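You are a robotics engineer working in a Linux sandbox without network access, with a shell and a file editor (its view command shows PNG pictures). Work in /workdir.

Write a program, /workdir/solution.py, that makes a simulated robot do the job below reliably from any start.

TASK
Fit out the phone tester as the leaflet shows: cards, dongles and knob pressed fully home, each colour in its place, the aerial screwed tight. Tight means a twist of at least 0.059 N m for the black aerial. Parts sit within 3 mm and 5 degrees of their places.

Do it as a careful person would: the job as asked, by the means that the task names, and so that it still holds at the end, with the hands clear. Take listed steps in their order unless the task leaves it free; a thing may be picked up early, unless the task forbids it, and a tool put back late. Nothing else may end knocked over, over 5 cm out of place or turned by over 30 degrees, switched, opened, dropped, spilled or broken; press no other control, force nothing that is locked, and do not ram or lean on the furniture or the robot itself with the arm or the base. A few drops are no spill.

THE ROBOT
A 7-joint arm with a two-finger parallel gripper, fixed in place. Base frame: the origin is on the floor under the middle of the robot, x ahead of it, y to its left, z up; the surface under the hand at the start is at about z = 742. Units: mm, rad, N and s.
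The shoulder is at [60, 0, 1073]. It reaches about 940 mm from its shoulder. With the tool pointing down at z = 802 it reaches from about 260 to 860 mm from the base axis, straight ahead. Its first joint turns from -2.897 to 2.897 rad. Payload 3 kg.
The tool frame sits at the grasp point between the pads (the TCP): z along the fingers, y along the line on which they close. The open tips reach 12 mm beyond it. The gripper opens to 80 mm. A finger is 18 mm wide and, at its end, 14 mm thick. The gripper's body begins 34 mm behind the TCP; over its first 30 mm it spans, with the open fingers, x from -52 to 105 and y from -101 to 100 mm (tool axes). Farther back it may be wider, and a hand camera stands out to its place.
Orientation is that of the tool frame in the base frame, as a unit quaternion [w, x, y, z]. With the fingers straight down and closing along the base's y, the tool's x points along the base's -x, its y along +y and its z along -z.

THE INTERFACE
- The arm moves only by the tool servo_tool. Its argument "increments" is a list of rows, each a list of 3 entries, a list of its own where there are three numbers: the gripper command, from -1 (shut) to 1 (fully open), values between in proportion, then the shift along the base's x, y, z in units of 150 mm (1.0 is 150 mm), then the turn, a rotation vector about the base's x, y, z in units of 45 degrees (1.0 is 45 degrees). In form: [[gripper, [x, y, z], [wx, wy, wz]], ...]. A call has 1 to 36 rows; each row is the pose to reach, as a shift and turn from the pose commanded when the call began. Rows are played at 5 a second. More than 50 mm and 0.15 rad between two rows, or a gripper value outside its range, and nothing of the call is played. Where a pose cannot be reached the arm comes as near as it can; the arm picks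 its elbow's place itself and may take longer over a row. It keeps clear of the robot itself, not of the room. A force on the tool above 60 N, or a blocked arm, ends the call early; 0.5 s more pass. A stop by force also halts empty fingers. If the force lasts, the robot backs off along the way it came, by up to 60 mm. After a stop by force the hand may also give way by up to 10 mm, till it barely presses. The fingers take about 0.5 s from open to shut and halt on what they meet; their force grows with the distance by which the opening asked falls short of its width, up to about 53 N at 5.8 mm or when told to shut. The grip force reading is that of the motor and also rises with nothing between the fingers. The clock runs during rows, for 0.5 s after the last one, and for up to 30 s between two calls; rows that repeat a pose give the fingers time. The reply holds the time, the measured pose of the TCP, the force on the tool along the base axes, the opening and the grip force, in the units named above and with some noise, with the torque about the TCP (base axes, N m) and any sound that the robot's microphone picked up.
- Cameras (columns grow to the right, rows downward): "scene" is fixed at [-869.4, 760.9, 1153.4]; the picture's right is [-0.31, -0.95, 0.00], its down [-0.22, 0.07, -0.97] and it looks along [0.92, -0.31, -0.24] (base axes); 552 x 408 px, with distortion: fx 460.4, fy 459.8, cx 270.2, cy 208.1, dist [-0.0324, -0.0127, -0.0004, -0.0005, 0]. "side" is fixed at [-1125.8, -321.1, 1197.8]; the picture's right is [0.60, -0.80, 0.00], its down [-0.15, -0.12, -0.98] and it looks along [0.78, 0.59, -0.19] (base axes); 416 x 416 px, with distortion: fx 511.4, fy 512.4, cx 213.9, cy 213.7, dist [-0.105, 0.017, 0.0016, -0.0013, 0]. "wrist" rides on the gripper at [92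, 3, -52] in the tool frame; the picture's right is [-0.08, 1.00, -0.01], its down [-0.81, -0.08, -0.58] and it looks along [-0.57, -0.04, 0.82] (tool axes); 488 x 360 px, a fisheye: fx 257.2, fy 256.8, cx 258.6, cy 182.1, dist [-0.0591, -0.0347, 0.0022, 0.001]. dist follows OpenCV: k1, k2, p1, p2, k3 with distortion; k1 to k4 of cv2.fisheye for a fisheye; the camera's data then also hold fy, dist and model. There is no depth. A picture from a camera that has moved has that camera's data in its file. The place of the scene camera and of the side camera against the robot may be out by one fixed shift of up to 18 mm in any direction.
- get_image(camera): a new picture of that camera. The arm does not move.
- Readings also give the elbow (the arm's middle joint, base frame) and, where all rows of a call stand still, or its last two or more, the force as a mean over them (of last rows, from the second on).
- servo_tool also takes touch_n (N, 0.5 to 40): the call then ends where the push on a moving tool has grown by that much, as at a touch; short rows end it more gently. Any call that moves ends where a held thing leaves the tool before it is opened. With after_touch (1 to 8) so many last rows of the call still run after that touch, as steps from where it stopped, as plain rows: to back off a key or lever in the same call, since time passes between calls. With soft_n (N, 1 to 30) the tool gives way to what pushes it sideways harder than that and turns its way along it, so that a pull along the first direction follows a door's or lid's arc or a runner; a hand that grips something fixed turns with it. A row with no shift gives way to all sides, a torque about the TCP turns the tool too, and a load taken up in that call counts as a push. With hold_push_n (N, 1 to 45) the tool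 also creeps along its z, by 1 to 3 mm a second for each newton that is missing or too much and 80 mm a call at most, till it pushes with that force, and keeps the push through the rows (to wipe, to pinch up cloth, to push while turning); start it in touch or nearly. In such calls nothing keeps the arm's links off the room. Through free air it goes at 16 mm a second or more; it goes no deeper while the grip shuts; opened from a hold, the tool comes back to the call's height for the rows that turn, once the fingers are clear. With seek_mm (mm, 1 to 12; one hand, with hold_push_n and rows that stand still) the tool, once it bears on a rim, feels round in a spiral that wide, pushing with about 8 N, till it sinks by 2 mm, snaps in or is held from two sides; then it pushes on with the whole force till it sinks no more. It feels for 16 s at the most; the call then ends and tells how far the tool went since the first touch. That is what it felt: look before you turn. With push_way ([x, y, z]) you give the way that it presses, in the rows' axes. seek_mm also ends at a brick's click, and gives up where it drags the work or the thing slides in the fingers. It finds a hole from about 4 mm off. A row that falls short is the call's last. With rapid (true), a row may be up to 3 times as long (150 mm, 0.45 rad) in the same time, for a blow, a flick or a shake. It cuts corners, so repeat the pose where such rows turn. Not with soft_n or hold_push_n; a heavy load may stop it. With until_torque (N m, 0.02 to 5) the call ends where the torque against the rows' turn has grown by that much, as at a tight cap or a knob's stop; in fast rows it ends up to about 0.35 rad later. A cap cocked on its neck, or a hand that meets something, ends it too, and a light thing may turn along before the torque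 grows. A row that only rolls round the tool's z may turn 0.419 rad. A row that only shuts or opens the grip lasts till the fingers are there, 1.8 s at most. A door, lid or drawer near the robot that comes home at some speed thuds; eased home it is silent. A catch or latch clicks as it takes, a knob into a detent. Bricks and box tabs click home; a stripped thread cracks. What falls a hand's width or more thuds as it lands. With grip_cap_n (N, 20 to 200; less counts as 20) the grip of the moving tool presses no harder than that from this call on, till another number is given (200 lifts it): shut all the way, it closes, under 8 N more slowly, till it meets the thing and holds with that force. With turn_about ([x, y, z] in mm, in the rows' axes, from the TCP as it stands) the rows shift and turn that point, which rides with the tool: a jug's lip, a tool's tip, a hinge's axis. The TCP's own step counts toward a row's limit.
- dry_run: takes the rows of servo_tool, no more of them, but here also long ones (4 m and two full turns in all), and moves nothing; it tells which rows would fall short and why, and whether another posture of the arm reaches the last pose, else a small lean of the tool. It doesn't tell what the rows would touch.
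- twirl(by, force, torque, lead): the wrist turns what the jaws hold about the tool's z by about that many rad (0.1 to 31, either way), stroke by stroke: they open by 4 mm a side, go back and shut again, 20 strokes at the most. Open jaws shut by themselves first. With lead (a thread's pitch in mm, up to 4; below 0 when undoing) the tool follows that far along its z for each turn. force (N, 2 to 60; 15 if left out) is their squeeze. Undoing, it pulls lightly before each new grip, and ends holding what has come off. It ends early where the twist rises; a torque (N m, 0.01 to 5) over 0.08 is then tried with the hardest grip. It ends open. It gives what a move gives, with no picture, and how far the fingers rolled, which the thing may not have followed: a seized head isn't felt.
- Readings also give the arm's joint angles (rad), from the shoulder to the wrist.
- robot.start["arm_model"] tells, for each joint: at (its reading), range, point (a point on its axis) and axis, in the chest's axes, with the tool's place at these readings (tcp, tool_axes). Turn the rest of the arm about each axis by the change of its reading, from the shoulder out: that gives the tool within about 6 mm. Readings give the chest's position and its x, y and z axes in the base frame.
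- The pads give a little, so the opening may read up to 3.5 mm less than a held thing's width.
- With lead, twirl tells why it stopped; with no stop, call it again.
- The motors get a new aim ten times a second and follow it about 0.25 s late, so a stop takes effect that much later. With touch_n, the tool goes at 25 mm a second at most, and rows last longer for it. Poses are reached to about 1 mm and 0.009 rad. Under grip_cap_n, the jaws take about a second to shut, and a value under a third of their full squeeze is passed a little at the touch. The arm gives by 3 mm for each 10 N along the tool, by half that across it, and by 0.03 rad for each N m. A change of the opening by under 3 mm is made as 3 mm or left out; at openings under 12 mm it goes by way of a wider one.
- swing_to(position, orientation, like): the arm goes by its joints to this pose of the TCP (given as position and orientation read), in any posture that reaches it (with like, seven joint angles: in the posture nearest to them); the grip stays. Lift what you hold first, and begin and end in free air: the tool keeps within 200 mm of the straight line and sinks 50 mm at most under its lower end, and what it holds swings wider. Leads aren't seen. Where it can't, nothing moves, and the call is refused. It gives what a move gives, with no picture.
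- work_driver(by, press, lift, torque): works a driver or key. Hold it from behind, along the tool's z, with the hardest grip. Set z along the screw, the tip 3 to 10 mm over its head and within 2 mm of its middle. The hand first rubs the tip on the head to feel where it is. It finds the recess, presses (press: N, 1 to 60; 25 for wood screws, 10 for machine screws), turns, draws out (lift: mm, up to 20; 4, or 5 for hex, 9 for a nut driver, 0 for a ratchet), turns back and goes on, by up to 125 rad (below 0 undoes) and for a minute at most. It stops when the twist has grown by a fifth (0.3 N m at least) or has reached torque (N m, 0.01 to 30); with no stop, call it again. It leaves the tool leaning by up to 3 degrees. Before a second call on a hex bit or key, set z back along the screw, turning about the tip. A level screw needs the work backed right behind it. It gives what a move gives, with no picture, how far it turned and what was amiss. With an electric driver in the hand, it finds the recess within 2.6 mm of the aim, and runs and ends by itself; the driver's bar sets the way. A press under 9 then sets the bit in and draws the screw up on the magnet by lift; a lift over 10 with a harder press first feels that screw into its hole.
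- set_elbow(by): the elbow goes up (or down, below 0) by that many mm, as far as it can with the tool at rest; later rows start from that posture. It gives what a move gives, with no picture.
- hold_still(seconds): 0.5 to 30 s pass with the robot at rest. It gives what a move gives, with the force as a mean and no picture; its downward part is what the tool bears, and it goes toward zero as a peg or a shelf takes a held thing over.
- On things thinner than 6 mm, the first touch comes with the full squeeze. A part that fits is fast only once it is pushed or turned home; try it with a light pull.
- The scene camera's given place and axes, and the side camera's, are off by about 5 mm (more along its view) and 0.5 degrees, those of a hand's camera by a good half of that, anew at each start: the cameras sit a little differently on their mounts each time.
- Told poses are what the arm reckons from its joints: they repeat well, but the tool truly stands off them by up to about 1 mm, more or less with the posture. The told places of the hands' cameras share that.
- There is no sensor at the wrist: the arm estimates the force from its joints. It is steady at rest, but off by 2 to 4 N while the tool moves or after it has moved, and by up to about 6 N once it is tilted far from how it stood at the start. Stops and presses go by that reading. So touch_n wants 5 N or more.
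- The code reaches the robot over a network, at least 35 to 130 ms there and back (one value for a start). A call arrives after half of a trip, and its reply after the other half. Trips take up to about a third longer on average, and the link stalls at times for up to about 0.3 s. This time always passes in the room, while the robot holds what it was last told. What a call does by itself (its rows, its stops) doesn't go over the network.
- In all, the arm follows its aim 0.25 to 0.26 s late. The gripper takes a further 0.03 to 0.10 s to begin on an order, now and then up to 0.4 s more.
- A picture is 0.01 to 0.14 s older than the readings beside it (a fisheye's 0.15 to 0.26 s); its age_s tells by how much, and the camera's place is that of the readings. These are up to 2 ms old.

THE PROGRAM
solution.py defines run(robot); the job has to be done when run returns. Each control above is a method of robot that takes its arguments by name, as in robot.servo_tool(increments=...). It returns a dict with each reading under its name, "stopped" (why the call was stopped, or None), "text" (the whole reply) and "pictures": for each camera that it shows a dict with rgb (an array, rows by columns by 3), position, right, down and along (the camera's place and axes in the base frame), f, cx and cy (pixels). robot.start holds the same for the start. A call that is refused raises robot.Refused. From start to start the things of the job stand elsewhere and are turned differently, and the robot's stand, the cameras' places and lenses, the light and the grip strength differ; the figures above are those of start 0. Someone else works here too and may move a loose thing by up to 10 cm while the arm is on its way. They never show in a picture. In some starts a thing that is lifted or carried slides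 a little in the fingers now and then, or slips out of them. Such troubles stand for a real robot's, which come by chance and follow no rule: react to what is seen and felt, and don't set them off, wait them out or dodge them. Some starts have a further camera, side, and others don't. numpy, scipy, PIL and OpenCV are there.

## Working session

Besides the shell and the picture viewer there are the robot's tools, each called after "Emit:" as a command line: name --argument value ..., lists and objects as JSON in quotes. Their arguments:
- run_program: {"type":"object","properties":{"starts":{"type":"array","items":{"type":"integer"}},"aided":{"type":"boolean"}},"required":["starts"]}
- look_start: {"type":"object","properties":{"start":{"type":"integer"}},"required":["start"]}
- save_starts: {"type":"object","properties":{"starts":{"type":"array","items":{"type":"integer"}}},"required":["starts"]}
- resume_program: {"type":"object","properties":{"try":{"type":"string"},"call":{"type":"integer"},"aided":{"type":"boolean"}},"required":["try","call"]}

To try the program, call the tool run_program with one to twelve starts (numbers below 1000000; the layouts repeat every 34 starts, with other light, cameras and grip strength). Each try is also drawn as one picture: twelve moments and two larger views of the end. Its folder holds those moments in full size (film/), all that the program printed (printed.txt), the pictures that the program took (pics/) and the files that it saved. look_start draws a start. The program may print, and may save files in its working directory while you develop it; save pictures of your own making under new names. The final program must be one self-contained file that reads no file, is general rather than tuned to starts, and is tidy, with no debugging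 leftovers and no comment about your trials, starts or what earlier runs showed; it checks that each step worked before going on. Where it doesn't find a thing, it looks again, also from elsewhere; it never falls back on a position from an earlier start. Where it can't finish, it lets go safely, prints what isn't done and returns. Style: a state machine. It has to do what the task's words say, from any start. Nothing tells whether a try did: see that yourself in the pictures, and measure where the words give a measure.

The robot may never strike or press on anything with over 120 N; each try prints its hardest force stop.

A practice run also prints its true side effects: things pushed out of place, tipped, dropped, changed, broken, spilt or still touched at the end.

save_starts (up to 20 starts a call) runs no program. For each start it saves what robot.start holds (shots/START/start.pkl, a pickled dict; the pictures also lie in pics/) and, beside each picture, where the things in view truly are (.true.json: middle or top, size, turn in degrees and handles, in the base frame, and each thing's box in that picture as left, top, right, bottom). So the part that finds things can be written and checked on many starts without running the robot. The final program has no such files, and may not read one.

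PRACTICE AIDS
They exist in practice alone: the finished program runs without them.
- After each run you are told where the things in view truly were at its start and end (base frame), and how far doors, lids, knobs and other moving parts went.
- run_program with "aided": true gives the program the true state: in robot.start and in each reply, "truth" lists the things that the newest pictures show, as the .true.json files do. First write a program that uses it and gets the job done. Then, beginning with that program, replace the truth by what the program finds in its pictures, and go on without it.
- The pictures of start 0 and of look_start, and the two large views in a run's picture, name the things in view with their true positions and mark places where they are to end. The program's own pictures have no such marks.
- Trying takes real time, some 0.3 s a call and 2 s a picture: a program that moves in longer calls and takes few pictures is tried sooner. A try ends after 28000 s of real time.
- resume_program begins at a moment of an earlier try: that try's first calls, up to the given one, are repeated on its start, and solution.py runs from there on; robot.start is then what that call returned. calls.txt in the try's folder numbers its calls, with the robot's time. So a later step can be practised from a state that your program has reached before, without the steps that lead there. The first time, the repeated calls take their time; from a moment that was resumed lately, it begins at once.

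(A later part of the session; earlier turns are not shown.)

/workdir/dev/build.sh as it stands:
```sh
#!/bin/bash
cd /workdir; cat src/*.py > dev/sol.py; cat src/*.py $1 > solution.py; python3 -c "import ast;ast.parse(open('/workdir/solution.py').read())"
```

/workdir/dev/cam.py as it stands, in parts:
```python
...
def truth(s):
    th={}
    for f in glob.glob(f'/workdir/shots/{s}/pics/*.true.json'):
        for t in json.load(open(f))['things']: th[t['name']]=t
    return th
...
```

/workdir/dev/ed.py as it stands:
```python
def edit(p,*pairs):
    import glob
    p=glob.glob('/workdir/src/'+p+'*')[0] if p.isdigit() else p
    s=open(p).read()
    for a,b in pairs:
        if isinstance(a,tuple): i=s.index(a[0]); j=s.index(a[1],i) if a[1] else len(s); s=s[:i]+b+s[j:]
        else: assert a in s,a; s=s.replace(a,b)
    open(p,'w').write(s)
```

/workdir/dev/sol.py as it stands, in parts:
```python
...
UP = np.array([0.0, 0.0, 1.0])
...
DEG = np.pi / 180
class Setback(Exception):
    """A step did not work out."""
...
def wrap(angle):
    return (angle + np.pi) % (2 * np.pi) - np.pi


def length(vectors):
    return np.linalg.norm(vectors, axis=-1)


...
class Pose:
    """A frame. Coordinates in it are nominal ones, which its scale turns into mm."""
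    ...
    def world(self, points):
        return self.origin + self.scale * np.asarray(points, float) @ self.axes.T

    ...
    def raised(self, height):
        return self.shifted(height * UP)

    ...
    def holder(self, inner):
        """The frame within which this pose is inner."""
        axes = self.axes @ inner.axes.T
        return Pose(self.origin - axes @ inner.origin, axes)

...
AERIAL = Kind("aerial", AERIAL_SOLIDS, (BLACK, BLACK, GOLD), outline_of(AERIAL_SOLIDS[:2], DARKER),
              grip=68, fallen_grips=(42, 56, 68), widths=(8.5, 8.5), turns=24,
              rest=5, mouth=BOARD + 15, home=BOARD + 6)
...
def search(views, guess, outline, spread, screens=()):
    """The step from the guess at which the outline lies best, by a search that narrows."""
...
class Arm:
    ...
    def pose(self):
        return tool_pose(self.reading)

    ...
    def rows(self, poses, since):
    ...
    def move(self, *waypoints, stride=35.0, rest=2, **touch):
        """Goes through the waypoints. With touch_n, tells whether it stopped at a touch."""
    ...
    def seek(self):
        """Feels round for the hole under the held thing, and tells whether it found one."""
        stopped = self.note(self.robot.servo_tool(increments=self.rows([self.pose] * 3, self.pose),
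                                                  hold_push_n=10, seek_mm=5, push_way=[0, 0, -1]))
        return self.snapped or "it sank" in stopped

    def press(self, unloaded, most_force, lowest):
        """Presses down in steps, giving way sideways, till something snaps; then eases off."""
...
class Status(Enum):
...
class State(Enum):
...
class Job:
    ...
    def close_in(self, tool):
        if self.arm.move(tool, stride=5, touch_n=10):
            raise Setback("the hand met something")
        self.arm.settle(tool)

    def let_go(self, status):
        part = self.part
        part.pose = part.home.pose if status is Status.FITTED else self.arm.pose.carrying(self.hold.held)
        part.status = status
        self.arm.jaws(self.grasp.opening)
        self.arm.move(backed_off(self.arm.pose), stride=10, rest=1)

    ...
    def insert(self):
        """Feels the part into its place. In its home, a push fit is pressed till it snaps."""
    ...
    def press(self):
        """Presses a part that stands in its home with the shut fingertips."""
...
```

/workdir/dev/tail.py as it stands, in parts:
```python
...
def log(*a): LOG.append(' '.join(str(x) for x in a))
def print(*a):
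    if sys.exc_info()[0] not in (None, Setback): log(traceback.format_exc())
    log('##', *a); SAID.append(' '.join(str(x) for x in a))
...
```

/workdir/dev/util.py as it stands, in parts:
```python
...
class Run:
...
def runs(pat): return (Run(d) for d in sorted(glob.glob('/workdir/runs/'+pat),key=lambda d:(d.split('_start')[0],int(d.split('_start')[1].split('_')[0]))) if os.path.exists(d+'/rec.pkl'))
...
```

```bash
cd /workdir && cat > dev/t73.py <<'E'
import glob,re,sys,numpy as np
kind=sys.argv[1]; rows=[]
for f in sorted(glob.glob('/workdir/runs/0[23]*/log.txt')):
    L=open(f).read().splitlines(); pitch=None
    for i,l in enumerate(L):
        if l.startswith('#> plan'): pitch=int(re.search(r'pitch (\S+)',l)[1]); home=' home' in l
        if ' INSERT ' in l and kind in l and home and 'touch_n' in l and 'changed by as much' in l and 'foot' in l and abs(pitch)<16:
            ft=lambda l:np.array(re.search(r'foot\[([^\]]*)',l)[1].split(),float)
            n=L[i+1]; s='seek' in n and 'foot' in n
            rows.append((f.split('/')[-2],pitch,ft(l),ft(n) if s else None,s and ('sank' in n or 'snap' in n)))
if len(sys.argv)>2:
    for r in rows: print(*r)
a=np.array([r[2] for r in rows]); print(len(a),'direct',(a[:,2]<4.5).sum(),a[a[:,2]<4.5].mean(0).round(2),'perched',a[a[:,2]>=4.5].mean(0).round(2))
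b=np.array([r[3] for r in rows if r[3] is not None and r[2][2]>=4.5]); print('after seek',len(b),np.median(b,0),b.std(0).round(1)) if len(b) else 0
E
python3 dev/t73.py aerial 1; for k in card dongle knob; do python3 dev/t73.py $k; done
```

```text
020_start24 0 [-0.4 -0.   3.2] [-0.3  0.4  3.1] True
021_start0 0 [-0.4  0.3  3.4] [-0.4  0.3  3.4] True
024_start16 0 [-0.7  0.5  2.6] [-0.8  0.3  2.6] True
024_start17 0 [-0.2  0.4  2.9] [-0.1  0.3  2.9] True
024_start18 0 [ 0.2 -0.2  2.6] [ 0.3 -0.   2.6] True
024_start21 0 [-0.1 -0.   2.5] [0.1 0.2 2.5] True
025_start10 0 [-1.4  0.3  3.1] [-1.3  0.7  3. ] False
025_start10 0 [-1.2  0.4  3.2] [-0.8  0.2  3.1] False
025_start10 0 [1.  0.7 7. ] [-0.4 -0.   3.1] True
025_start26 0 [-0.1  0.3  5.7] [-0.3  0.3  2.6] True
025_start27 0 [-0.8  0.9  2.7] [-0.8  1.1  2.7] True
025_start29 0 [-0.4  0.2  2.5] [-0.1  0.5  2.5] True
025_start30 0 [-1.3  0.7  3.3] [-1.1  0.8  3.3] True
025_start31 -5 [0.2 0.5 6.2] [-1.3  0.2  2.5] True
025_start32 0 [-0.5  0.3  2.3] [-0.5  0.4  2.3] True
025_start33 0 [-0.6 -0.1  2.6] [-0.6  0.2  2.6] True
026_start42 0 [ 0.2 -0.   5.8] [-0.3  0.2  3.4] True
026_start46 0 [-0.1  0.1  6.7] [-0.6 -0.1  2.9] True
026_start49 0 [-0.1  0.5  3.1] [-0.3  0.6  3.1] True
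026_start57 5 [-0.   0.7  3.3] [-0.1  0.6  3.3] True
031_start102 0 [-0.6  0.6  3.5] [-0.7  1.   3.5] True
031_start69 0 [0.5 0.4 2.6] [0.5 0.7 2.6] True
031_start70 0 [-0.1  0.1  6.1] [-0.7  0.   2.4] True
031_start71 0 [0.5 0.1 6.4] [-1.1 -0.3  3. ] True
031_start72 0 [ 0.4 -0.1  6. ] [-1.   0.3  1.9] True
031_start73 0 [-0.6  0.1  2.8] [-0.6  0.4  2.8] True
031_start74 0 [-1.2  0.4  2.6] [-1.1  0.3  2.6] True
031_start75 0 [0.4 0.6 2.2] [0.5 1.  2.2] True
031_start76 0 [-0.7  0.2  3.1] [-0.5  0.1  3. ] True
031_start99 -5 [-0.2  0.3  5.5] [-0.5 -0.5  3.1] True
032_start77 0 [-0.2  0.7  2.4] [0.  1.  2.4] True
032_start78 0 [-0.1  0.1  6. ] [-1.  -0.1  2.5] True
032_start79 0 [-1.3  0.6  3. ] [-1.5  0.5  3. ] True
032_start80 0 [ 1. -0.  7.] [-0.8  0.6  2.7] True
032_start81 0 [-0.9  0.5  2.5] [-0.5  0.4  2.5] False
032_start81 0 [-0.2  0.5  2.4] [-0.4  0.6  2.4] True
032_start82 0 [-0.3  0.7  2.8] [-0.2  1.1  2.7] True
032_start83 0 [0.3 0.4 6.7] [-2.5 -0.2  1.8] False
032_start83 0 [0.4 0.4 6.1] [ 5.6 -1.6 -0.8] True
032_start84 0 [-0.1  0.7  6.3] [-0.8  0.4  2.9] True
032_start85 0 [0.1 0.2 6.8] [-1.9 -0.1  2.8] True
032_start86 0 [ 0.2 -0.1  2.9] [0.3 0.2 2.9] True
032_start87 0 [-0.8 -0.1  2.6] [-2.4  1.5  2.3] False
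032_start87 0 [-0.3  0.2  6.4] [-1.7  0.5  2.2] True
032_start91 5 [0.  1.1 3. ] [0.2 1.5 3. ] True
45 direct 29 [-0.47  0.38  2.82] perched [0.19 0.25 6.29]
after seek 16 [-0.8   0.    2.65] [1.7 0.5 0.9]
211 direct 43 [0.14 0.31 1.6 ] perched [-0.02  0.33  6.68]
after seek 167 [ 0.  -0.2  0.5] [0.6 0.8 2.5]
175 direct 29 [0.23 0.22 3.71] perched [0.1  0.2  6.63]
after seek 146 [ 0.1 -0.2  3.6] [0.6 0.7 2.2]
37 direct 27 [0.18 0.2  0.9 ] perched [0.07 0.32 8.71]
after seek 10 [ 0.7  -0.1   0.65] [0.9 0.5 0.5]
```

```bash
cd /workdir && grep -h -B2 "it did not go in" runs/02[4-9]*/log.txt runs/03*/log.txt | grep -v "^--" | grep -v "^##" | sed -E 's/ t [0-9.]+ \[[^]]*\]//; s/q7.* el -?[0-9]+//; s/servo [a-z_,]+//; s/the force on the tool changed by as much as was asked//; s/the tool went since the first touch//' | cut -c1-200
```

```text
492 INSERT aerial  foot[-1.4  0.3  3.1] F [-1.4  1.1  1.5] w 7.9  stopped in row 10:  
493 INSERT aerial  foot[-1.3  0.7  3. ] F [-1.7  2.4  8.2] w 7.9   {'': [-0.1, -0.2, -0.1]}
500 INSERT aerial  foot[-1.2  0.4  3.2] F [-0.2 -0.5  0.2] w 7.9  stopped in row 11:  
501 INSERT aerial  foot[-0.8  0.2  3.1] F [-0.7  0.2  7.7] w 7.9   {'': [0.0, -0.2, -0.1]}
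677 INSERT purple dongle  foot[0.  0.4 4.9] F [-0.7  0.3  1. ] w 9.2  stopped in row 12:  
678 INSERT purple dongle  foot[0.2 0.3 1. ] F [-1.5  0.2  8.9] w 9.2   {'': [0.6, 0.0, -3.8]}
675 INSERT aerial  foot[ 0.  -0.   2.5] F [1.3 0.1 5.4] w 6.7  stopped in row 13:  
676 INSERT aerial  foot[-1.2  0.4  2.6] F [ 0.9  1.7 11.9] w 6.7   {'': [-0.2, -0.7, -0.4]}
304 INSERT yellow dongle  foot[-0.1  0.1  5.6] F [-2.1  0.8  2.2] w 8.7  stopped in row 11:  
305 INSERT yellow dongle  foot[ 0.9 -0.5  2.6] F [-1.8 -0.7  8.1] w 8.7   {'': [0.7, -1.6, -2.5]}
358 INSERT aerial  foot[-0.3  0.7  6.8] F [ 0.6  1.7 -0.6] w 6.5  stopped in row 10:  
359 INSERT aerial  foot[ 5.9 -1.6  5.8] F [0.6 1.6 6.8] w 6.5   {'': [5.6, -2.7, -0.8]}
364 INSERT purple dongle  foot[0.1 0.2 4.3] F [ 1.6 -0.7  1. ] w 8.9  stopped in row 13:  
365 INSERT purple dongle  foot[0.5 2.3 2. ] F [ 0.6 -0.8  7.9] w 8.9   {'': [1.6, 0.0, -2.1]}
469 INSERT orange dongle  foot[ 0.3 -0.2  8.8] F [-1.9  0.4  2.1] w 18.2  stopped in row 9:  {'stops so far': '3, the hardest at 85 N'}
470 INSERT orange dongle  foot[3.7 0.  2.7] F [-0.9  1.   8.4] w 18.2   {'': [1.7, -3.0, -5.9], 'stops so far': '3, the hardest at 85 N'}
349 INSERT knob  foot[ 0.4 -0.4  8.2] F [ 0.4 -1.4  1.5] w 21.3  stopped in row 12:  
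350 INSERT knob  foot[ 4.9 -3.2  8. ] F [ 0.4 -1.3  8.2] w 21.3   {'': [4.1, -3.8, -0.2]}
450 INSERT aerial  foot[-0.5  0.9  3.3] F [-1.  -1.3  0.9] w 6.8  stopped in row 8:  
451 INSERT aerial  foot[-0.5  0.7  3.1] F [ 0.3 -0.1  7. ] w 6.8   {'': [-0.4, -0.6, -0.1]}
245 INSERT aerial  foot[-0.9  0.5  2.5] F [ 0.3  0.2 -0.3] w 8.2  stopped in row 11:  
246 INSERT aerial  foot[-0.5  0.4  2.5] F [ 1.4 -0.   7. ] w 8.2   {'': [0.1, -0.1, 0.0]}
276 INSERT aerial  foot[0.3 0.4 6.7] F [-0.2 -0.3 -0.6] w 7.8  stopped in row 11:  
277 INSERT aerial  foot[-2.5 -0.2  1.8] F [-0.6 -0.   6.5] w 7.8   {'': [-3.2, -1.2, -4.1]}
116 INSERT yellow dongle  foot[-0.5  0.5  6.1] F [ 0.  -0.2 -0.4] w 8.7  stopped in row 11:  
117 INSERT yellow dongle  foot[0.  0.5 4.4] F [-0.5 -0.5  8.1] w 8.7   {'': [1.2, -0.4, -1.6]}
184 INSERT white dongle  foot[-0.3  0.4  7. ] F [ 0.2 -0.3  1.5] w 8.7  stopped in row 10:  
185 INSERT white dongle  foot[0.4 0.4 4.7] F [-0.1 -0.3  8.2] w 8.7   {'': [0.4, -0.2, -2.3]}
228 INSERT aerial  foot[-0.8 -0.1  2.6] F [ 0.2 -0.3 -0.5] w 7.8  stopped in row 11:  
229 INSERT aerial  foot[-2.4  1.5  2.3] F [ 1.7 -0.5  8.5] w 7.8   {'': [-2.8, 2.3, -4.4]}
```

```bash
cd /workdir && cat >> dev/t73.py <<'E'
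print(np.histogram(a[:,2],np.arange(-1,12))[0])
for r in rows:
    if 2<r[2][2]<4.5 and r[3] is not None and np.hypot(*(r[3]-r[2])[:2])>1.0: print(*r)
E
for k in card dongle knob; do python3 dev/t73.py $k; done
```

```text
211 direct 43 [0.14 0.31 1.6 ] perched [-0.02  0.33  6.68]
after seek 167 [ 0.  -0.2  0.5] [0.6 0.8 2.5]
[ 3 21  3  2  8 11 37 70 33 17  3  1]
020_start24 0 [-0.   0.1  4.3] [  2.2 -12.1   0.6] False
026_start41 0 [-0.   0.2  3.7] [2.  1.6 0.2] True
175 direct 29 [0.23 0.22 3.71] perched [0.1  0.2  6.63]
after seek 146 [ 0.1 -0.2  3.6] [0.6 0.7 2.2]
[ 0  0  1  3  9 25 28 55 40 11  0  2]
026_start45 0 [0.1 0.2 4.3] [0.5 2.3 2. ] False
032_start80 0 [0.3 0.2 4.4] [-0.1 -1.  -0.3] True
37 direct 27 [0.18 0.2  0.9 ] perched [0.07 0.32 8.71]
after seek 10 [ 0.7  -0.1   0.65] [0.9 0.5 0.5]
[ 1 20  3  2  1  0  0  1  1  3  4  1]
```

```bash
cd /workdir/dev && python3 - <<'E'
from ed import edit
edit('70',(('    def insert(self):','    def press(self):'),'''    def insert(self):
        """Feels the part into its place. In its home, a push fit is pressed till it snaps."""
        arm, part, place = self.arm, self.part, self.place
        tool, push_fit = self.aim.holder(self.hold.held), place is part.home and part.kind is not AERIAL

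        def offset():
            return (arm.pose.origin - tool.origin) @ place.pose.axes

        self.close_in(tool.raised(place.depth + 8))
        unloaded, arm.snapped = arm.force, False
        arm.move(tool.raised(-4), stride=1.5, touch_n=6)
        if place.depth and not arm.snapped and offset()[2] > (2 if push_fit else ENTERED):
            if not arm.seek() and np.abs(offset()).max() > ENTERED:
                raise Setback("it did not go in")
        if push_fit and not arm.snapped:
            arm.press(unloaded, 44, tool.origin[2] - 4 - length(self.hold.held.origin - self.grasp.held.origin))
        along, across, height = offset()
        beside = abs(across) > 3 if push_fit else np.hypot(along, across) > ENTERED and height < 1
        if beside and not arm.snapped:
            raise Setback("it went down beside its place")
        self.let_go(Status.FITTED if arm.snapped else Status.LOST if push_fit else Status.WAITING)
        return State.CHOOSE

'''),
('CLEAR_SPOT = (0, -80, 230)              # in the tester\'s frame\n','ENTERED = 4.5                           # a part that is so near to its place has entered it\nCLEAR_SPOT = (0, -80, 230)              # in the tester\'s frame\n'))
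E
cd .. && dev/build.sh dev/tail.py
```

```text
(no output)
```

Emit:
run_program --starts '[88,89,90,92,93,94,95,96,97,98,100,101]' --aided true

```text
start 88: the program ran to its end; ended at 594 s after 275 calls; force stops 0; side effects: none; picture: runs/033_start88/film.png
truly, at the start (base frame, mm): green test card middle [83.0, 593.0, 767.0], turned 91.0 degrees; red test card middle [84.0, 548.0, 767.0], turned -89.0 degrees; black test card middle [84.0, 501.0, 767.0], turned -89.0 degrees; blue test card middle [82.0, 640.0, 767.0], turned -89.0 degrees; yellow dongle middle [453.0, 601.0, 770.0], turned 91.0 degrees; orange dongle middle [452.0, 647.0, 770.0], turned 91.0 degrees; white dongle middle [454.0, 508.0, 770.0], turned 91.0 degrees; purple dongle middle [453.0, 554.0, 770.0], turned 91.0 degrees; black aerial middle [310.0, 455.0, 782.0], turned 1.0 degrees; silver knob middle [338.0, 400.0, 746.0], turned -155.0 degrees; tester leaflet middle [316.0, 803.0, 879.0], turned -8.0 degrees
truly, at the end (base frame, mm): green test card middle [196.0, 623.0, 791.0], turned 1.0 degrees; red test card middle [232.0, 624.0, 791.0], turned 1.0 degrees; black test card middle [268.0, 624.0, 791.0], turned 1.0 degrees; blue test card middle [304.0, 625.0, 790.0], turned 1.0 degrees; yellow dongle middle [197.0, 558.0, 790.0], turned 2.0 degrees; orange dongle middle [233.0, 559.0, 790.0], turned -179.0 degrees; white dongle middle [269.0, 560.0, 790.0], turned 1.0 degrees; purple dongle middle [306.0, 561.0, 790.0], turned 1.0 degrees; black aerial middle [346.0, 632.0, 810.0], turned 77.0 degrees; silver knob middle [348.0, 565.0, 777.0], turned -50.0 degrees; tester leaflet middle [316.0, 803.0, 879.0], turned -8.0 degrees; duster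 middle [623.0, 581.0, 759.0], its own corners [[656.0, 593.0, 739.0], [594.0, 664.0, 740.0], [647.0, 652.0, 759.0], [652.0, 480.0, 739.0]], 19% lying open
0 setbacks;  ['The tester is fitted out.']

start 89: the program ran to its end; ended at 502 s after 249 calls; force stops 0; side effects: none; picture: runs/033_start89/film.png
truly, at the start (base frame, mm): green test card middle [627.0, -63.0, 757.0], turned 13.0 degrees; red test card middle [544.0, -82.0, 757.0], turned 13.0 degrees; black test card middle [669.0, -53.0, 757.0], turned -167.0 degrees; blue test card middle [585.0, -72.0, 757.0], turned 13.0 degrees; yellow dongle middle [628.0, -442.0, 759.0], turned 13.0 degrees; orange dongle middle [712.0, -423.0, 759.0], turned 13.0 degrees; white dongle middle [754.0, -413.0, 759.0], turned -167.0 degrees; purple dongle middle [670.0, -433.0, 759.0], turned -167.0 degrees; black aerial middle [541.0, -314.0, 771.0], turned -77.0 degrees; silver knob middle [706.0, -470.0, 738.0], turned -42.0 degrees
truly, at the end (base frame, mm): green test card middle [681.0, -172.0, 778.0], turned -77.0 degrees; red test card middle [688.0, -205.0, 778.0], turned -77.0 degrees; black test card middle [696.0, -238.0, 778.0], turned -77.0 degrees; blue test card middle [703.0, -271.0, 778.0], turned -77.0 degrees; yellow dongle middle [622.0, -186.0, 778.0], turned 103.0 degrees; orange dongle middle [630.0, -218.0, 778.0], turned 103.0 degrees; white dongle middle [637.0, -251.0, 779.0], turned -77.0 degrees; purple dongle middle [645.0, -284.0, 778.0], turned -77.0 degrees; black aerial middle [718.0, -308.0, 797.0], turned 13.0 degrees; silver knob middle [658.0, -322.0, 766.0], turned 93.0 degrees; tester leaflet middle [961.0, -252.0, 873.0], turned -66.0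 degrees; duster middle [731.0, -593.0, 751.0], its own corners [[749.0, -623.0, 731.0], [805.0, -547.0, 731.0], [805.0, -602.0, 751.0], [638.0, -643.0, 731.0]], 19% lying open
0 setbacks;  ['The tester is fitted out.']

start 90: the program ran to its end; ended at 642 s after 292 calls; force stops 0; side effects: none; picture: runs/033_start90/film.png
truly, at the start (base frame, mm): green test card middle [288.0, 627.0, 765.0], turned 77.0 degrees; red test card middle [265.0, 530.0, 765.0], turned 77.0 degrees; black test card middle [299.0, 676.0, 765.0], turned -103.0 degrees; blue test card middle [276.0, 579.0, 765.0], turned 77.0 degrees; yellow dongle middle [659.0, 591.0, 768.0], turned 77.0 degrees; purple dongle middle [637.0, 494.0, 768.0], turned 77.0 degrees; white dongle middle [625.0, 446.0, 768.0], turned 77.0 degrees; orange dongle middle [648.0, 543.0, 768.0], turned 77.0 degrees; black aerial middle [474.0, 435.0, 782.0], turned -13.0 degrees; silver knob middle [418.0, 445.0, 743.0], turned -175.0 degrees
truly, at the end (base frame, mm): green test card middle [399.0, 629.0, 790.0], turned -13.0 degrees; red test card middle [437.0, 620.0, 790.0], turned -13.0 degrees; black test card middle [475.0, 612.0, 790.0], turned -13.0 degrees; blue test card middle [513.0, 603.0, 790.0], turned -13.0 degrees; yellow dongle middle [383.0, 561.0, 790.0], turned -13.0 degrees; purple dongle middle [421.0, 552.0, 790.0], turned -13.0 degrees; white dongle middle [459.0, 544.0, 790.0], turned -13.0 degrees; orange dongle middle [497.0, 536.0, 790.0], turned -13.0 degrees; black aerial middle [558.0, 599.0, 811.0], turned 126.0 degrees; silver knob middle [542.0, 529.0, 776.0], turned -41.0 degrees; tester leaflet middle [491.0, 837.0, 859.0], turned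 -13.0 degrees; duster middle [808.0, 481.0, 755.0], its own corners [[843.0, 484.0, 735.0], [800.0, 568.0, 736.0], [849.0, 544.0, 755.0], [812.0, 376.0, 735.0]], 19% lying open
0 setbacks;  ['The tester is fitted out.']

start 92: the program ran to its end; ended at 632 s after 306 calls; force stops 0; side effects: none; picture: runs/033_start92/film.png
truly, at the start (base frame, mm): green test card middle [55.0, 566.0, 771.0], turned -86.0 degrees; red test card middle [49.0, 660.0, 771.0], turned 94.0 degrees; black test card middle [58.0, 517.0, 771.0], turned -86.0 degrees; blue test card middle [52.0, 612.0, 771.0], turned -86.0 degrees; yellow dongle middle [424.0, 588.0, 774.0], turned 94.0 degrees; purple dongle middle [418.0, 683.0, 774.0], turned 94.0 degrees; white dongle middle [421.0, 636.0, 774.0], turned -86.0 degrees; orange dongle middle [427.0, 541.0, 774.0], turned -86.0 degrees; black aerial middle [282.0, 474.0, 787.0], turned -2.0 degrees; silver knob middle [287.0, 531.0, 750.0], turned 27.0 degrees
truly, at the end (base frame, mm): green test card middle [162.0, 648.0, 796.0], turned 4.0 degrees; red test card middle [199.0, 649.0, 796.0], turned 4.0 degrees; black test card middle [237.0, 652.0, 795.0], turned 4.0 degrees; blue test card middle [274.0, 654.0, 795.0], turned 4.0 degrees; yellow dongle middle [166.0, 581.0, 795.0], turned 4.0 degrees; purple dongle middle [203.0, 584.0, 795.0], turned 3.0 degrees; white dongle middle [239.0, 585.0, 795.0], turned -177.0 degrees; orange dongle middle [277.0, 588.0, 795.0], turned -176.0 degrees; black aerial middle [316.0, 663.0, 815.0], turned -127.0 degrees; silver knob middle [320.0, 595.0, 781.0], turned 72.0 degrees; tester leaflet middle [182.0, 872.0, 865.0], turned -4.0 degrees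; duster middle [593.0, 624.0, 763.0], its own corners [[625.0, 636.0, 743.0], [560.0, 705.0, 743.0], [613.0, 696.0, 763.0], [626.0, 524.0, 743.0]], 19% lying open
0 setbacks;  ['The tester is fitted out.']

start 93: the program ran to its end; ended at 571 s after 253 calls; force stops 0; side effects: none; picture: runs/033_start93/film.png
truly, at the start (base frame, mm): green test card middle [132.0, 580.0, 771.0], turned 90.0 degrees; red test card middle [132.0, 534.0, 771.0], turned 90.0 degrees; black test card middle [133.0, 626.0, 771.0], turned -90.0 degrees; blue test card middle [132.0, 489.0, 771.0], turned 90.0 degrees; yellow dongle middle [502.0, 578.0, 773.0], turned 90.0 degrees; orange dongle middle [502.0, 486.0, 773.0], turned -90.0 degrees; white dongle middle [503.0, 624.0, 773.0], turned 90.0 degrees; purple dongle middle [502.0, 532.0, 773.0], turned -90.0 degrees; black aerial middle [356.0, 436.0, 786.0], turned 0.0 degrees; silver knob middle [444.0, 476.0, 750.0], turned 154.0 degrees
truly, at the end (base frame, mm): green test card middle [247.0, 607.0, 794.0], turned 0.0 degrees; red test card middle [283.0, 607.0, 794.0], turned 0.0 degrees; black test card middle [319.0, 606.0, 794.0], turned 0.0 degrees; blue test card middle [355.0, 607.0, 794.0], turned 0.0 degrees; yellow dongle middle [247.0, 542.0, 794.0], turned 0.0 degrees; orange dongle middle [282.0, 543.0, 793.0], turned 180.0 degrees; white dongle middle [318.0, 543.0, 794.0], turned -1.0 degrees; purple dongle middle [354.0, 543.0, 794.0], turned 179.0 degrees; black aerial middle [396.0, 612.0, 813.0], turned 118.0 degrees; silver knob middle [396.0, 546.0, 780.0], turned 170.0 degrees; tester leaflet middle [330.0, 844.0, 868.0], turned -5.0 degrees; duster middle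 [673.0, 555.0, 763.0], its own corners [[706.0, 566.0, 743.0], [645.0, 638.0, 743.0], [698.0, 625.0, 763.0], [699.0, 453.0, 743.0]], 19% lying open
0 setbacks;  ['The tester is fitted out.']

start 94: the program ran to its end; ended at 655 s after 314 calls; force stops 0; side effects: none; picture: runs/033_start94/film.png
truly, at the start (base frame, mm): green test card middle [254.0, 504.0, 770.0], turned -103.0 degrees; red test card middle [244.0, 462.0, 770.0], turned 77.0 degrees; black test card middle [274.0, 588.0, 770.0], turned -103.0 degrees; blue test card middle [264.0, 547.0, 770.0], turned -103.0 degrees; yellow dongle middle [604.0, 378.0, 772.0], turned 77.0 degrees; purple dongle middle [634.0, 504.0, 772.0], turned 77.0 degrees; white dongle middle [624.0, 462.0, 772.0], turned -103.0 degrees; orange dongle middle [614.0, 420.0, 772.0], turned -103.0 degrees; black aerial middle [450.0, 357.0, 784.0], turned -13.0 degrees; silver knob middle [427.0, 400.0, 751.0], turned 126.0 degrees
truly, at the end (base frame, mm): green test card middle [386.0, 545.0, 792.0], turned -13.0 degrees; red test card middle [418.0, 538.0, 792.0], turned -13.0 degrees; black test card middle [451.0, 530.0, 792.0], turned -13.0 degrees; blue test card middle [484.0, 522.0, 792.0], turned -13.0 degrees; yellow dongle middle [372.0, 487.0, 791.0], turned -13.0 degrees; purple dongle middle [404.0, 479.0, 791.0], turned -13.0 degrees; white dongle middle [437.0, 471.0, 792.0], turned 167.0 degrees; orange dongle middle [471.0, 464.0, 791.0], turned 167.0 degrees; black aerial middle [524.0, 519.0, 810.0], turned -37.0 degrees; silver knob middle [510.0, 458.0, 779.0], turned -160.0 degrees; tester leaflet middle [587.0, 696.0, 884.0], turned 0.0 degrees; duster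 middle [785.0, 403.0, 764.0], its own corners [[820.0, 406.0, 744.0], [777.0, 490.0, 744.0], [826.0, 466.0, 764.0], [788.0, 298.0, 744.0]], 19% lying open
1 setbacks;  ['The tester is fitted out.']

start 95: the program ran to its end; ended at 572 s after 286 calls; force stops 0; side effects: none; picture: runs/033_start95/film.png
truly, at the start (base frame, mm): green test card middle [85.0, 591.0, 773.0], turned -79.0 degrees; red test card middle [94.0, 544.0, 773.0], turned 101.0 degrees; black test card middle [67.0, 683.0, 773.0], turned -79.0 degrees; blue test card middle [76.0, 637.0, 773.0], turned -79.0 degrees; yellow dongle middle [440.0, 706.0, 776.0], turned 101.0 degrees; purple dongle middle [431.0, 752.0, 776.0], turned 101.0 degrees; white dongle middle [457.0, 613.0, 776.0], turned 101.0 degrees; orange dongle middle [448.0, 660.0, 776.0], turned 101.0 degrees; black aerial middle [324.0, 538.0, 789.0], turned 11.0 degrees; silver knob middle [363.0, 605.0, 752.0], turned 45.0 degrees
truly, at the end (base frame, mm): green test card middle [181.0, 685.0, 797.0], turned 11.0 degrees; red test card middle [217.0, 692.0, 797.0], turned 11.0 degrees; black test card middle [254.0, 698.0, 797.0], turned 11.0 degrees; blue test card middle [290.0, 705.0, 797.0], turned 11.0 degrees; yellow dongle middle [194.0, 620.0, 797.0], turned 11.0 degrees; purple dongle middle [230.0, 627.0, 797.0], turned 11.0 degrees; white dongle middle [266.0, 635.0, 797.0], turned 11.0 degrees; orange dongle middle [302.0, 641.0, 797.0], turned 11.0 degrees; black aerial middle [331.0, 719.0, 817.0], turned -155.0 degrees; silver knob middle [343.0, 653.0, 783.0], turned 134.0 degrees; tester leaflet middle [233.0, 937.0, 879.0], turned 19.0 degrees; duster middle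 [611.0, 715.0, 765.0], its own corners [[641.0, 732.0, 745.0], [568.0, 792.0, 745.0], [623.0, 789.0, 765.0], [657.0, 621.0, 745.0]], 19% lying open
0 setbacks;  ['The tester is fitted out.']

start 96: the program ran to its end; ended at 629 s after 326 calls; force stops 1, the hardest at 60 N; side effects: none; picture: runs/033_start96/film.png
truly, at the start (base frame, mm): green test card middle [29.0, 586.0, 772.0], turned -84.0 degrees; red test card middle [34.0, 542.0, 772.0], turned 96.0 degrees; black test card middle [20.0, 672.0, 772.0], turned -84.0 degrees; blue test card middle [25.0, 629.0, 772.0], turned -84.0 degrees; yellow dongle middle [397.0, 625.0, 775.0], turned 96.0 degrees; orange dongle middle [392.0, 669.0, 775.0], turned 96.0 degrees; white dongle middle [402.0, 581.0, 775.0], turned 96.0 degrees; purple dongle middle [388.0, 713.0, 775.0], turned 96.0 degrees; black aerial middle [266.0, 503.0, 787.0], turned 6.0 degrees; silver knob middle [334.0, 750.0, 752.0], turned -126.0 degrees
truly, at the end (base frame, mm): green test card middle [138.0, 668.0, 794.0], turned 6.0 degrees; red test card middle [173.0, 671.0, 795.0], turned 6.0 degrees; black test card middle [207.0, 675.0, 795.0], turned 6.0 degrees; blue test card middle [241.0, 679.0, 795.0], turned 6.0 degrees; yellow dongle middle [145.0, 607.0, 794.0], turned 6.0 degrees; orange dongle middle [179.0, 611.0, 794.0], turned 6.0 degrees; white dongle middle [214.0, 615.0, 794.0], turned 6.0 degrees; purple dongle middle [248.0, 618.0, 794.0], turned 6.0 degrees; black aerial middle [281.0, 689.0, 813.0], turned -68.0 degrees; silver knob middle [287.0, 626.0, 781.0], turned -65.0 degrees; tester leaflet middle [232.0, 943.0, 876.0], turned -9.0 degrees; duster middle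 [564.0, 666.0, 766.0], its own corners [[596.0, 680.0, 745.0], [527.0, 746.0, 746.0], [581.0, 739.0, 766.0], [602.0, 568.0, 745.0]], 19% lying open
0 setbacks;  ['The tester is fitted out.']

start 97: the program ran to its end; ended at 612 s after 293 calls; force stops 0; side effects: none; picture: runs/033_start97/film.png
truly, at the start (base frame, mm): green test card middle [131.0, 679.0, 761.0], turned 90.0 degrees; red test card middle [131.0, 634.0, 761.0], turned -90.0 degrees; black test card middle [132.0, 587.0, 761.0], turned 90.0 degrees; blue test card middle [131.0, 724.0, 761.0], turned 90.0 degrees; yellow dongle middle [501.0, 635.0, 763.0], turned 90.0 degrees; purple dongle middle [501.0, 726.0, 763.0], turned 90.0 degrees; white dongle middle [502.0, 590.0, 763.0], turned 90.0 degrees; orange dongle middle [501.0, 681.0, 763.0], turned 90.0 degrees; black aerial middle [357.0, 537.0, 776.0], turned 0.0 degrees; silver knob middle [248.0, 549.0, 740.0], turned -45.0 degrees
truly, at the end (base frame, mm): green test card middle [246.0, 706.0, 783.0], turned 0.0 degrees; red test card middle [282.0, 706.0, 784.0], turned 0.0 degrees; black test card middle [317.0, 706.0, 783.0], turned 0.0 degrees; blue test card middle [352.0, 707.0, 785.0], turned 0.0 degrees; yellow dongle middle [247.0, 643.0, 783.0], turned 0.0 degrees; purple dongle middle [283.0, 644.0, 783.0], turned -180.0 degrees; white dongle middle [317.0, 642.0, 784.0], turned 0.0 degrees; orange dongle middle [353.0, 643.0, 783.0], turned -180.0 degrees; black aerial middle [394.0, 713.0, 803.0], turned 109.0 degrees; silver knob middle [394.0, 648.0, 770.0], turned 16.0 degrees; tester leaflet middle [377.0, 909.0, 875.0], turned 2.0 degrees; duster middle [672.0, 660.0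, 754.0], its own corners [[704.0, 671.0, 733.0], [643.0, 743.0, 734.0], [696.0, 731.0, 754.0], [699.0, 559.0, 733.0]], 19% lying open
0 setbacks;  ['The tester is fitted out.']

start 98: the program ran to its end; ended at 611 s after 263 calls; force stops 0; side effects: none; picture: runs/033_start98/film.png
truly, at the start (base frame, mm): green test card middle [54.0, 633.0, 770.0], turned -129.0 degrees; red test card middle [84.0, 669.0, 770.0], turned 51.0 degrees; black test card middle [114.0, 707.0, 770.0], turned -129.0 degrees; blue test card middle [23.0, 595.0, 770.0], turned -129.0 degrees; yellow dongle middle [401.0, 473.0, 773.0], turned -129.0 degrees; orange dongle middle [340.0, 399.0, 773.0], turned -129.0 degrees; white dongle middle [310.0, 361.0, 773.0], turned 51.0 degrees; purple dongle middle [371.0, 436.0, 773.0], turned 51.0 degrees; black aerial middle [167.0, 416.0, 786.0], turned -39.0 degrees; silver knob middle [402.0, 289.0, 748.0], turned 145.0 degrees
truly, at the end (base frame, mm): green test card middle [187.0, 621.0, 794.0], turned -39.0 degrees; red test card middle [216.0, 598.0, 794.0], turned -39.0 degrees; black test card middle [245.0, 574.0, 794.0], turned -39.0 degrees; blue test card middle [274.0, 550.0, 794.0], turned -39.0 degrees; yellow dongle middle [145.0, 569.0, 794.0], turned -39.0 degrees; orange dongle middle [174.0, 545.0, 794.0], turned 141.0 degrees; white dongle middle [203.0, 521.0, 794.0], turned -39.0 degrees; purple dongle middle [232.0, 498.0, 794.0], turned -39.0 degrees; black aerial middle [312.0, 527.0, 814.0], turned 168.0 degrees; silver knob middle [269.0, 473.0, 780.0], turned -156.0 degrees; tester leaflet middle [407.0, 692.0, 882.0], turned -51.0 degrees; duster middle [488.0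, 311.0, 761.0], its own corners [[520.0, 298.0, 741.0], [519.0, 393.0, 742.0], [552.0, 349.0, 762.0], [445.0, 215.0, 741.0]], 19% lying open
0 setbacks;  ['The tester is fitted out.']

start 100: the program ran to its end; ended at 792 s after 373 calls; force stops 0; side effects: none; picture: runs/033_start100/film.png
truly, at the start (base frame, mm): green test card middle [305.0, 561.0, 762.0], turned 77.0 degrees; red test card middle [315.0, 605.0, 762.0], turned 77.0 degrees; black test card middle [284.0, 473.0, 762.0], turned -103.0 degrees; blue test card middle [295.0, 518.0, 762.0], turned 77.0 degrees; yellow dongle middle [654.0, 431.0, 765.0], turned 77.0 degrees; orange dongle middle [665.0, 475.0, 765.0], turned 77.0 degrees; white dongle middle [644.0, 387.0, 765.0], turned 77.0 degrees; purple dongle middle [675.0, 519.0, 765.0], turned 77.0 degrees; black aerial middle [481.0, 372.0, 777.0], turned -21.0 degrees; silver knob middle [380.0, 382.0, 742.0], turned -83.0 degrees
truly, at the end (base frame, mm): green test card middle [423.0, 560.0, 785.0], turned -13.0 degrees; red test card middle [458.0, 552.0, 785.0], turned -13.0 degrees; black test card middle [492.0, 544.0, 785.0], turned -13.0 degrees; blue test card middle [526.0, 535.0, 785.0], turned -13.0 degrees; yellow dongle middle [409.0, 500.0, 785.0], turned -13.0 degrees; orange dongle middle [443.0, 491.0, 785.0], turned -13.0 degrees; white dongle middle [478.0, 483.0, 785.0], turned -13.0 degrees; purple dongle middle [512.0, 475.0, 785.0], turned -13.0 degrees; black aerial middle [568.0, 532.0, 804.0], turned -99.0 degrees; silver knob middle [553.0, 469.0, 772.0], turned -37.0 degrees; tester leaflet middle [548.0, 770.0, 872.0], turned -16.0 degrees; duster middle [825.0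, 415.0, 755.0], its own corners [[860.0, 417.0, 735.0], [818.0, 502.0, 735.0], [866.0, 477.0, 755.0], [828.0, 310.0, 735.0]], 19% lying open
1 setbacks;  ['The tester is fitted out.']

start 101: the program ran to its end; ended at 690 s after 330 calls; force stops 0; side effects: none; picture: runs/033_start101/film.png
truly, at the start (base frame, mm): green test card middle [219.0, 659.0, 767.0], turned 89.0 degrees; red test card middle [217.0, 527.0, 767.0], turned 89.0 degrees; black test card middle [219.0, 615.0, 767.0], turned -91.0 degrees; blue test card middle [218.0, 572.0, 767.0], turned 89.0 degrees; yellow dongle middle [588.0, 566.0, 770.0], turned 89.0 degrees; purple dongle middle [589.0, 610.0, 770.0], turned -91.0 degrees; white dongle middle [587.0, 522.0, 770.0], turned 89.0 degrees; orange dongle middle [589.0, 654.0, 770.0], turned -91.0 degrees; black aerial middle [442.0, 470.0, 782.0], turned -1.0 degrees; silver knob middle [332.0, 492.0, 748.0], turned 162.0 degrees
truly, at the end (base frame, mm): green test card middle [337.0, 640.0, 789.0], turned -1.0 degrees; red test card middle [371.0, 640.0, 790.0], turned -1.0 degrees; black test card middle [405.0, 639.0, 790.0], turned -1.0 degrees; blue test card middle [440.0, 638.0, 790.0], turned -1.0 degrees; yellow dongle middle [335.0, 579.0, 789.0], turned -1.0 degrees; purple dongle middle [370.0, 578.0, 789.0], turned -1.0 degrees; white dongle middle [404.0, 578.0, 789.0], turned -1.0 degrees; orange dongle middle [438.0, 577.0, 789.0], turned -1.0 degrees; black aerial middle [480.0, 644.0, 808.0], turned -123.0 degrees; silver knob middle [479.0, 581.0, 777.0], turned -138.0 degrees; tester leaflet middle [534.0, 879.0, 873.0], turned -17.0 degrees; duster middle [759.0, 586.0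, 761.0], its own corners [[792.0, 596.0, 741.0], [732.0, 670.0, 741.0], [785.0, 656.0, 761.0], [784.0, 484.0, 741.0]], 19% lying open
0 setbacks;  ['The tester is fitted out.']
```

```bash
cd /workdir; python3 dev/story.py '033*'; grep -n "INSERT blue card" runs/033_start97/log.txt | cut -c1-300; grep -n -B6 -A2 -m1 "hardest" runs/033_start96/log.txt | cut -c1-330; ls runs/033_start97; cd dev; python3 - <<'E'
from util import *
R=Run('/workdir/runs/033_start97')
for V in R.V:
    if V.state in('CHECK','PICK') and 'blue card' in V.truth: print(V.n,V.part,[ (k[:3],V.truth[k]['centre'][2],V.truth[k].get('tilt')) for k in V.truth if 'card' in k])
print(R.V[-1].truth['blue card'])
E
```

```text
033_start88
   purple d p0w9 slid
033_start89
033_start90
033_start92
033_start93
033_start94
   black ca p0w7 IN:notin
033_start95
033_start96
033_start97
033_start98
033_start100
   white do p0w9 slid
   purple d p-5w9 CA:slip @135,-14,8t90 p-90w8s>lie @101,-116,8t90 p38w9>rest p0w9
033_start101
31:40 INSERT blue card servo touch_n t 74.5 [31.4 30.  87. ] foot[-0.2  0.1 16.6] F [-1.  -0.7  0.3] w 6.8 q7 -0.52/-0.39 el 33  
32:41 INSERT blue card servo  t 75.7 [31.4 30.  86.9] foot[-0.2  0.1 16.5] F [-1.  -1.3  0.3] w 6.8 q7 -0.53/-0.40 el 32  
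33:42 INSERT blue card servo touch_n t 78.6 [31.8 30.5 75.6] foot[0.2 0.7 5.2] F [ 0.3 -0.1  0.5] w 6.8 q7 -0.52/-0.40 el 32 stopped in row 12: the force on the tool changed by as much as was asked 
34:43 INSERT blue card servo hold_push_n,seek_mm,push_way t 91.3 [30.2 30.8 71.4] foot[-1.   0.3  1. ] F [ 0.3 -0.7  8.7] w 6.8 q7 -0.50/-0.39 el 30 stopped in row 3: it sank and bears again, or is held from two sides {'the tool went since the first touch': [-1.4, 0.4, -4.2], 'heard': 'snap'}
35:44 INSERT blue card servo  t 92.4 [29.7 30.9 71.1]  F [-0.7 -1.2 -0.1] w 18.9 q7 -0.50/-0.39 el 30  
36:45 INSERT blue card servo  t 94.0 [ 29.6  31.1 106.1]  F [-0.8 -0.7 -1.4] w 18.9 q7 -0.50/-0.39 el 29  
102-113 INSERT red card servo touch_n t 197.3 [-38.3  27.1  73.8] foot[ 0.3 -0.1  5. ] F [-2.4 -1.7 25.1] w 5.8 q7 -0.27/-0.27 el -2  
103-114 INSERT red card servo touch_n t 198.5 [-38.3  27.   73.8] foot[ 0.3 -0.1  5. ] F [-1.6 -1.3 27.3] w 5.8 q7 -0.27/-0.27 el -1  
104-115 INSERT red card servo touch_n t 199.6 [-38.2  27.2  73.1] foot[0.4 0.1 4.3] F [-0.9 -2.  29.4] w 5.8 q7 -0.27/-0.27 el -1  
105-116 INSERT red card servo touch_n t 200.8 [-38.1  27.2  72.8] foot[0.5 0.2 4. ] F [-2.  -2.1 33.4] w 5.8 q7 -0.27/-0.27 el -2  
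106-117 INSERT red card servo touch_n t 201.9 [-38.1  27.2  72.6] foot[0.5 0.2 3.8] F [-2.2 -3.2 35.5] w 5.8 q7 -0.27/-0.27 el -2  
107-118 INSERT red card servo touch_n t 203.1 [-38.1  27.   72.5] foot[0.5 0.2 3.7] F [-3.  -2.4 38.6] w 5.8 q7 -0.27/-0.27 el -2  
108:119 INSERT red card servo touch_n t 204.0 [-38.2  27.2  69.4] foot[0.5 0.4 0.6] F [0.5 1.1 2.5] w 5.8 q7 -0.27/-0.27 el -2 stopped in row 2: the force on the tool passed its limit at 60 N (the readings are from after the stop) {'heard': 'snap', 'stops so far': '1, the hardest at 60 N'}
109-120 INSERT red card servo  t 205.1 [-37.6  27.6  69.1]  F [-0.7  1.1  1.2] w 18.7 q7 -0.27/-0.28 el -3  {'stops so far': '1, the hardest at 60 N'}
110-121 INSERT red card servo  t 206.8 [-37.8  27.4 103.8]  F [-1.6  1.8  0.2] w 18.7 q7 -0.27/-0.28 el -3  {'stops so far': '1, the hardest at 60 N'}
calls.txt
film
film.png
log.txt
pics
printed.txt
rec.pkl
solution.py
30 blue card [('gre', 761.0, 1), ('red', 761.0, 1), ('bla', 761.0, 1), ('blu', 761.0, 1)]
49 black card [('gre', 761.0, 1), ('red', 761.0, 1), ('bla', 761.0, 1), ('blu', 785.0, 2)]
70 red card [('gre', 761.0, 1), ('red', 761.0, 1), ('bla', 783.0, 0), ('blu', 785.0, 2)]
96 green card [('gre', 761.0, 1), ('red', 784.0, 3), ('bla', 783.0, 0), ('blu', 785.0, 2)]
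116 yellow dongle [('gre', 783.0, 0), ('red', 784.0, 3), ('bla', 783.0, 0), ('blu', 785.0, 2)]
142 purple dongle [('gre', 783.0, 0), ('red', 784.0, 3), ('bla', 783.0, 0), ('blu', 785.0, 2)]
169 white dongle [('gre', 783.0, 0), ('red', 784.0, 3), ('bla', 783.0, 0), ('blu', 785.0, 2)]
197 orange dongle [('gre', 783.0, 0), ('red', 784.0, 3), ('bla', 783.0, 0), ('blu', 785.0, 2)]
223 knob [('gre', 783.0, 0), ('red', 784.0, 3), ('bla', 783.0, 0), ('blu', 785.0, 2)]
249 aerial [('gre', 783.0, 0), ('red', 784.0, 3), ('bla', 783.0, 0), ('blu', 785.0, 2)]
285 aerial [('gre', 783.0, 0), ('red', 784.0, 3), ('bla', 783.0, 0), ('blu', 785.0, 2)]
288 aerial [('gre', 783.0, 0), ('red', 784.0, 3), ('bla', 783.0, 0), ('blu', 785.0, 2)]
291 aerial [('gre', 783.0, 0), ('red', 784.0, 3), ('bla', 783.0, 0), ('blu', 785.0, 2)]
{'name': 'blue test card', 'centre': [352.0, 707.0, 785.0], 'size': [7.0, 39.0, 48.0], 'yaw': 0.0, 'tilt': 2, 'foot_top_z': [760.0, 809.0]}
```

```bash
cd /workdir/dev; cat > t74.py <<'E'
from util import *
out=[]
for R in runs(sys.argv[1]):
    tr={}
    for V in R.V: tr.update(V.truth)
    for k,n,home,pose,st,_ in R.d['parts']:
        if st=='FITTED' and n in tr:
            H=Pose(**home); t=tr[n]; K=R.K[k]
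            out.append((R.name,n,k,t.get('tilt'),(np.array(t['centre'])-H.world(K.top/2*UP))@H.axes,wrap(2*(t['yaw']*DEG-R.tester.yaw))/2/DEG,t.get('foot_top_z')))
pickle.dump(out,open('/tmp/ends.pkl','wb'))
for k in ('card','dongle','knob','aerial'):
    o=[x for x in out if x[2]==k]; print(k,len(o),'tilt',sorted(Counter(x[3] for x in o).items(),key=str))
    d=np.array([x[4] for x in o]); print('  mean',d.mean(0),'sd',d.std(0),'max',abs(d-np.median(d,0)).max(0))
    if k in('card','dongle'):
        print('  yaw',max(abs(x[5]) for x in o))
        for x in o:
            rel=x[4][2]-min(y[4][2] for y in o if y[0]==x[0])
            if rel>1.5 or x[3]>=3: print('   ',x[:2],x[3],round(rel,1))
E
python3 t74.py '03[123]*'
```

```text
card 140 tilt [(0, 83), (1, 36), (2, 19), (3, 2)]
  mean [ 0.11 -0.1   0.63] sd [0.6  0.61 0.77] max [1.53 1.85 2.49]
  yaw 0.6955600741292216
    ('031_start72', 'green card') 1 2.0
    ('031_start91', 'black card') 1 2.0
    ('033_start92', 'green card') 3 1.0
    ('033_start97', 'blue card') 2 2.0
    ('033_start97', 'red card') 3 1.0
dongle 139 tilt [(0, 32), (1, 58), (2, 37), (3, 8), (4, 4)]
  mean [-0.05 -0.11  0.42] sd [0.69 0.64 0.66] max [2.19 2.19 1.51]
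  yaw 1.0176102439950336
    ('031_start73', 'yellow dongle') 4 1.0
    ('031_start74', 'yellow dongle') 3 1.0
    ('031_start74', 'white dongle') 3 1.0
    ('031_start75', 'orange dongle') 4 0.0
    ('032_start79', 'orange dongle') 3 1.0
    ('032_start80', 'yellow dongle') 4 1.0
    ('032_start80', 'purple dongle') 4 1.0
    ('032_start82', 'purple dongle') 3 1.0
    ('032_start83', 'purple dongle') 3 0.0
    ('032_start84', 'yellow dongle') 3 1.0
    ('032_start87', 'yellow dongle') 3 0.0
    ('033_start97', 'white dongle') 3 1.0
knob 34 tilt [(0, 34)]
  mean [0.15 0.09 0.03] sd [0.63 0.51 0.67] max [1.56 1.33 1.71]
aerial 34 tilt [(0, 34)]
  mean [-0.02  0.14  0.93] sd [0.62 0.53 0.68] max [1.79 1.31 1.51]
```

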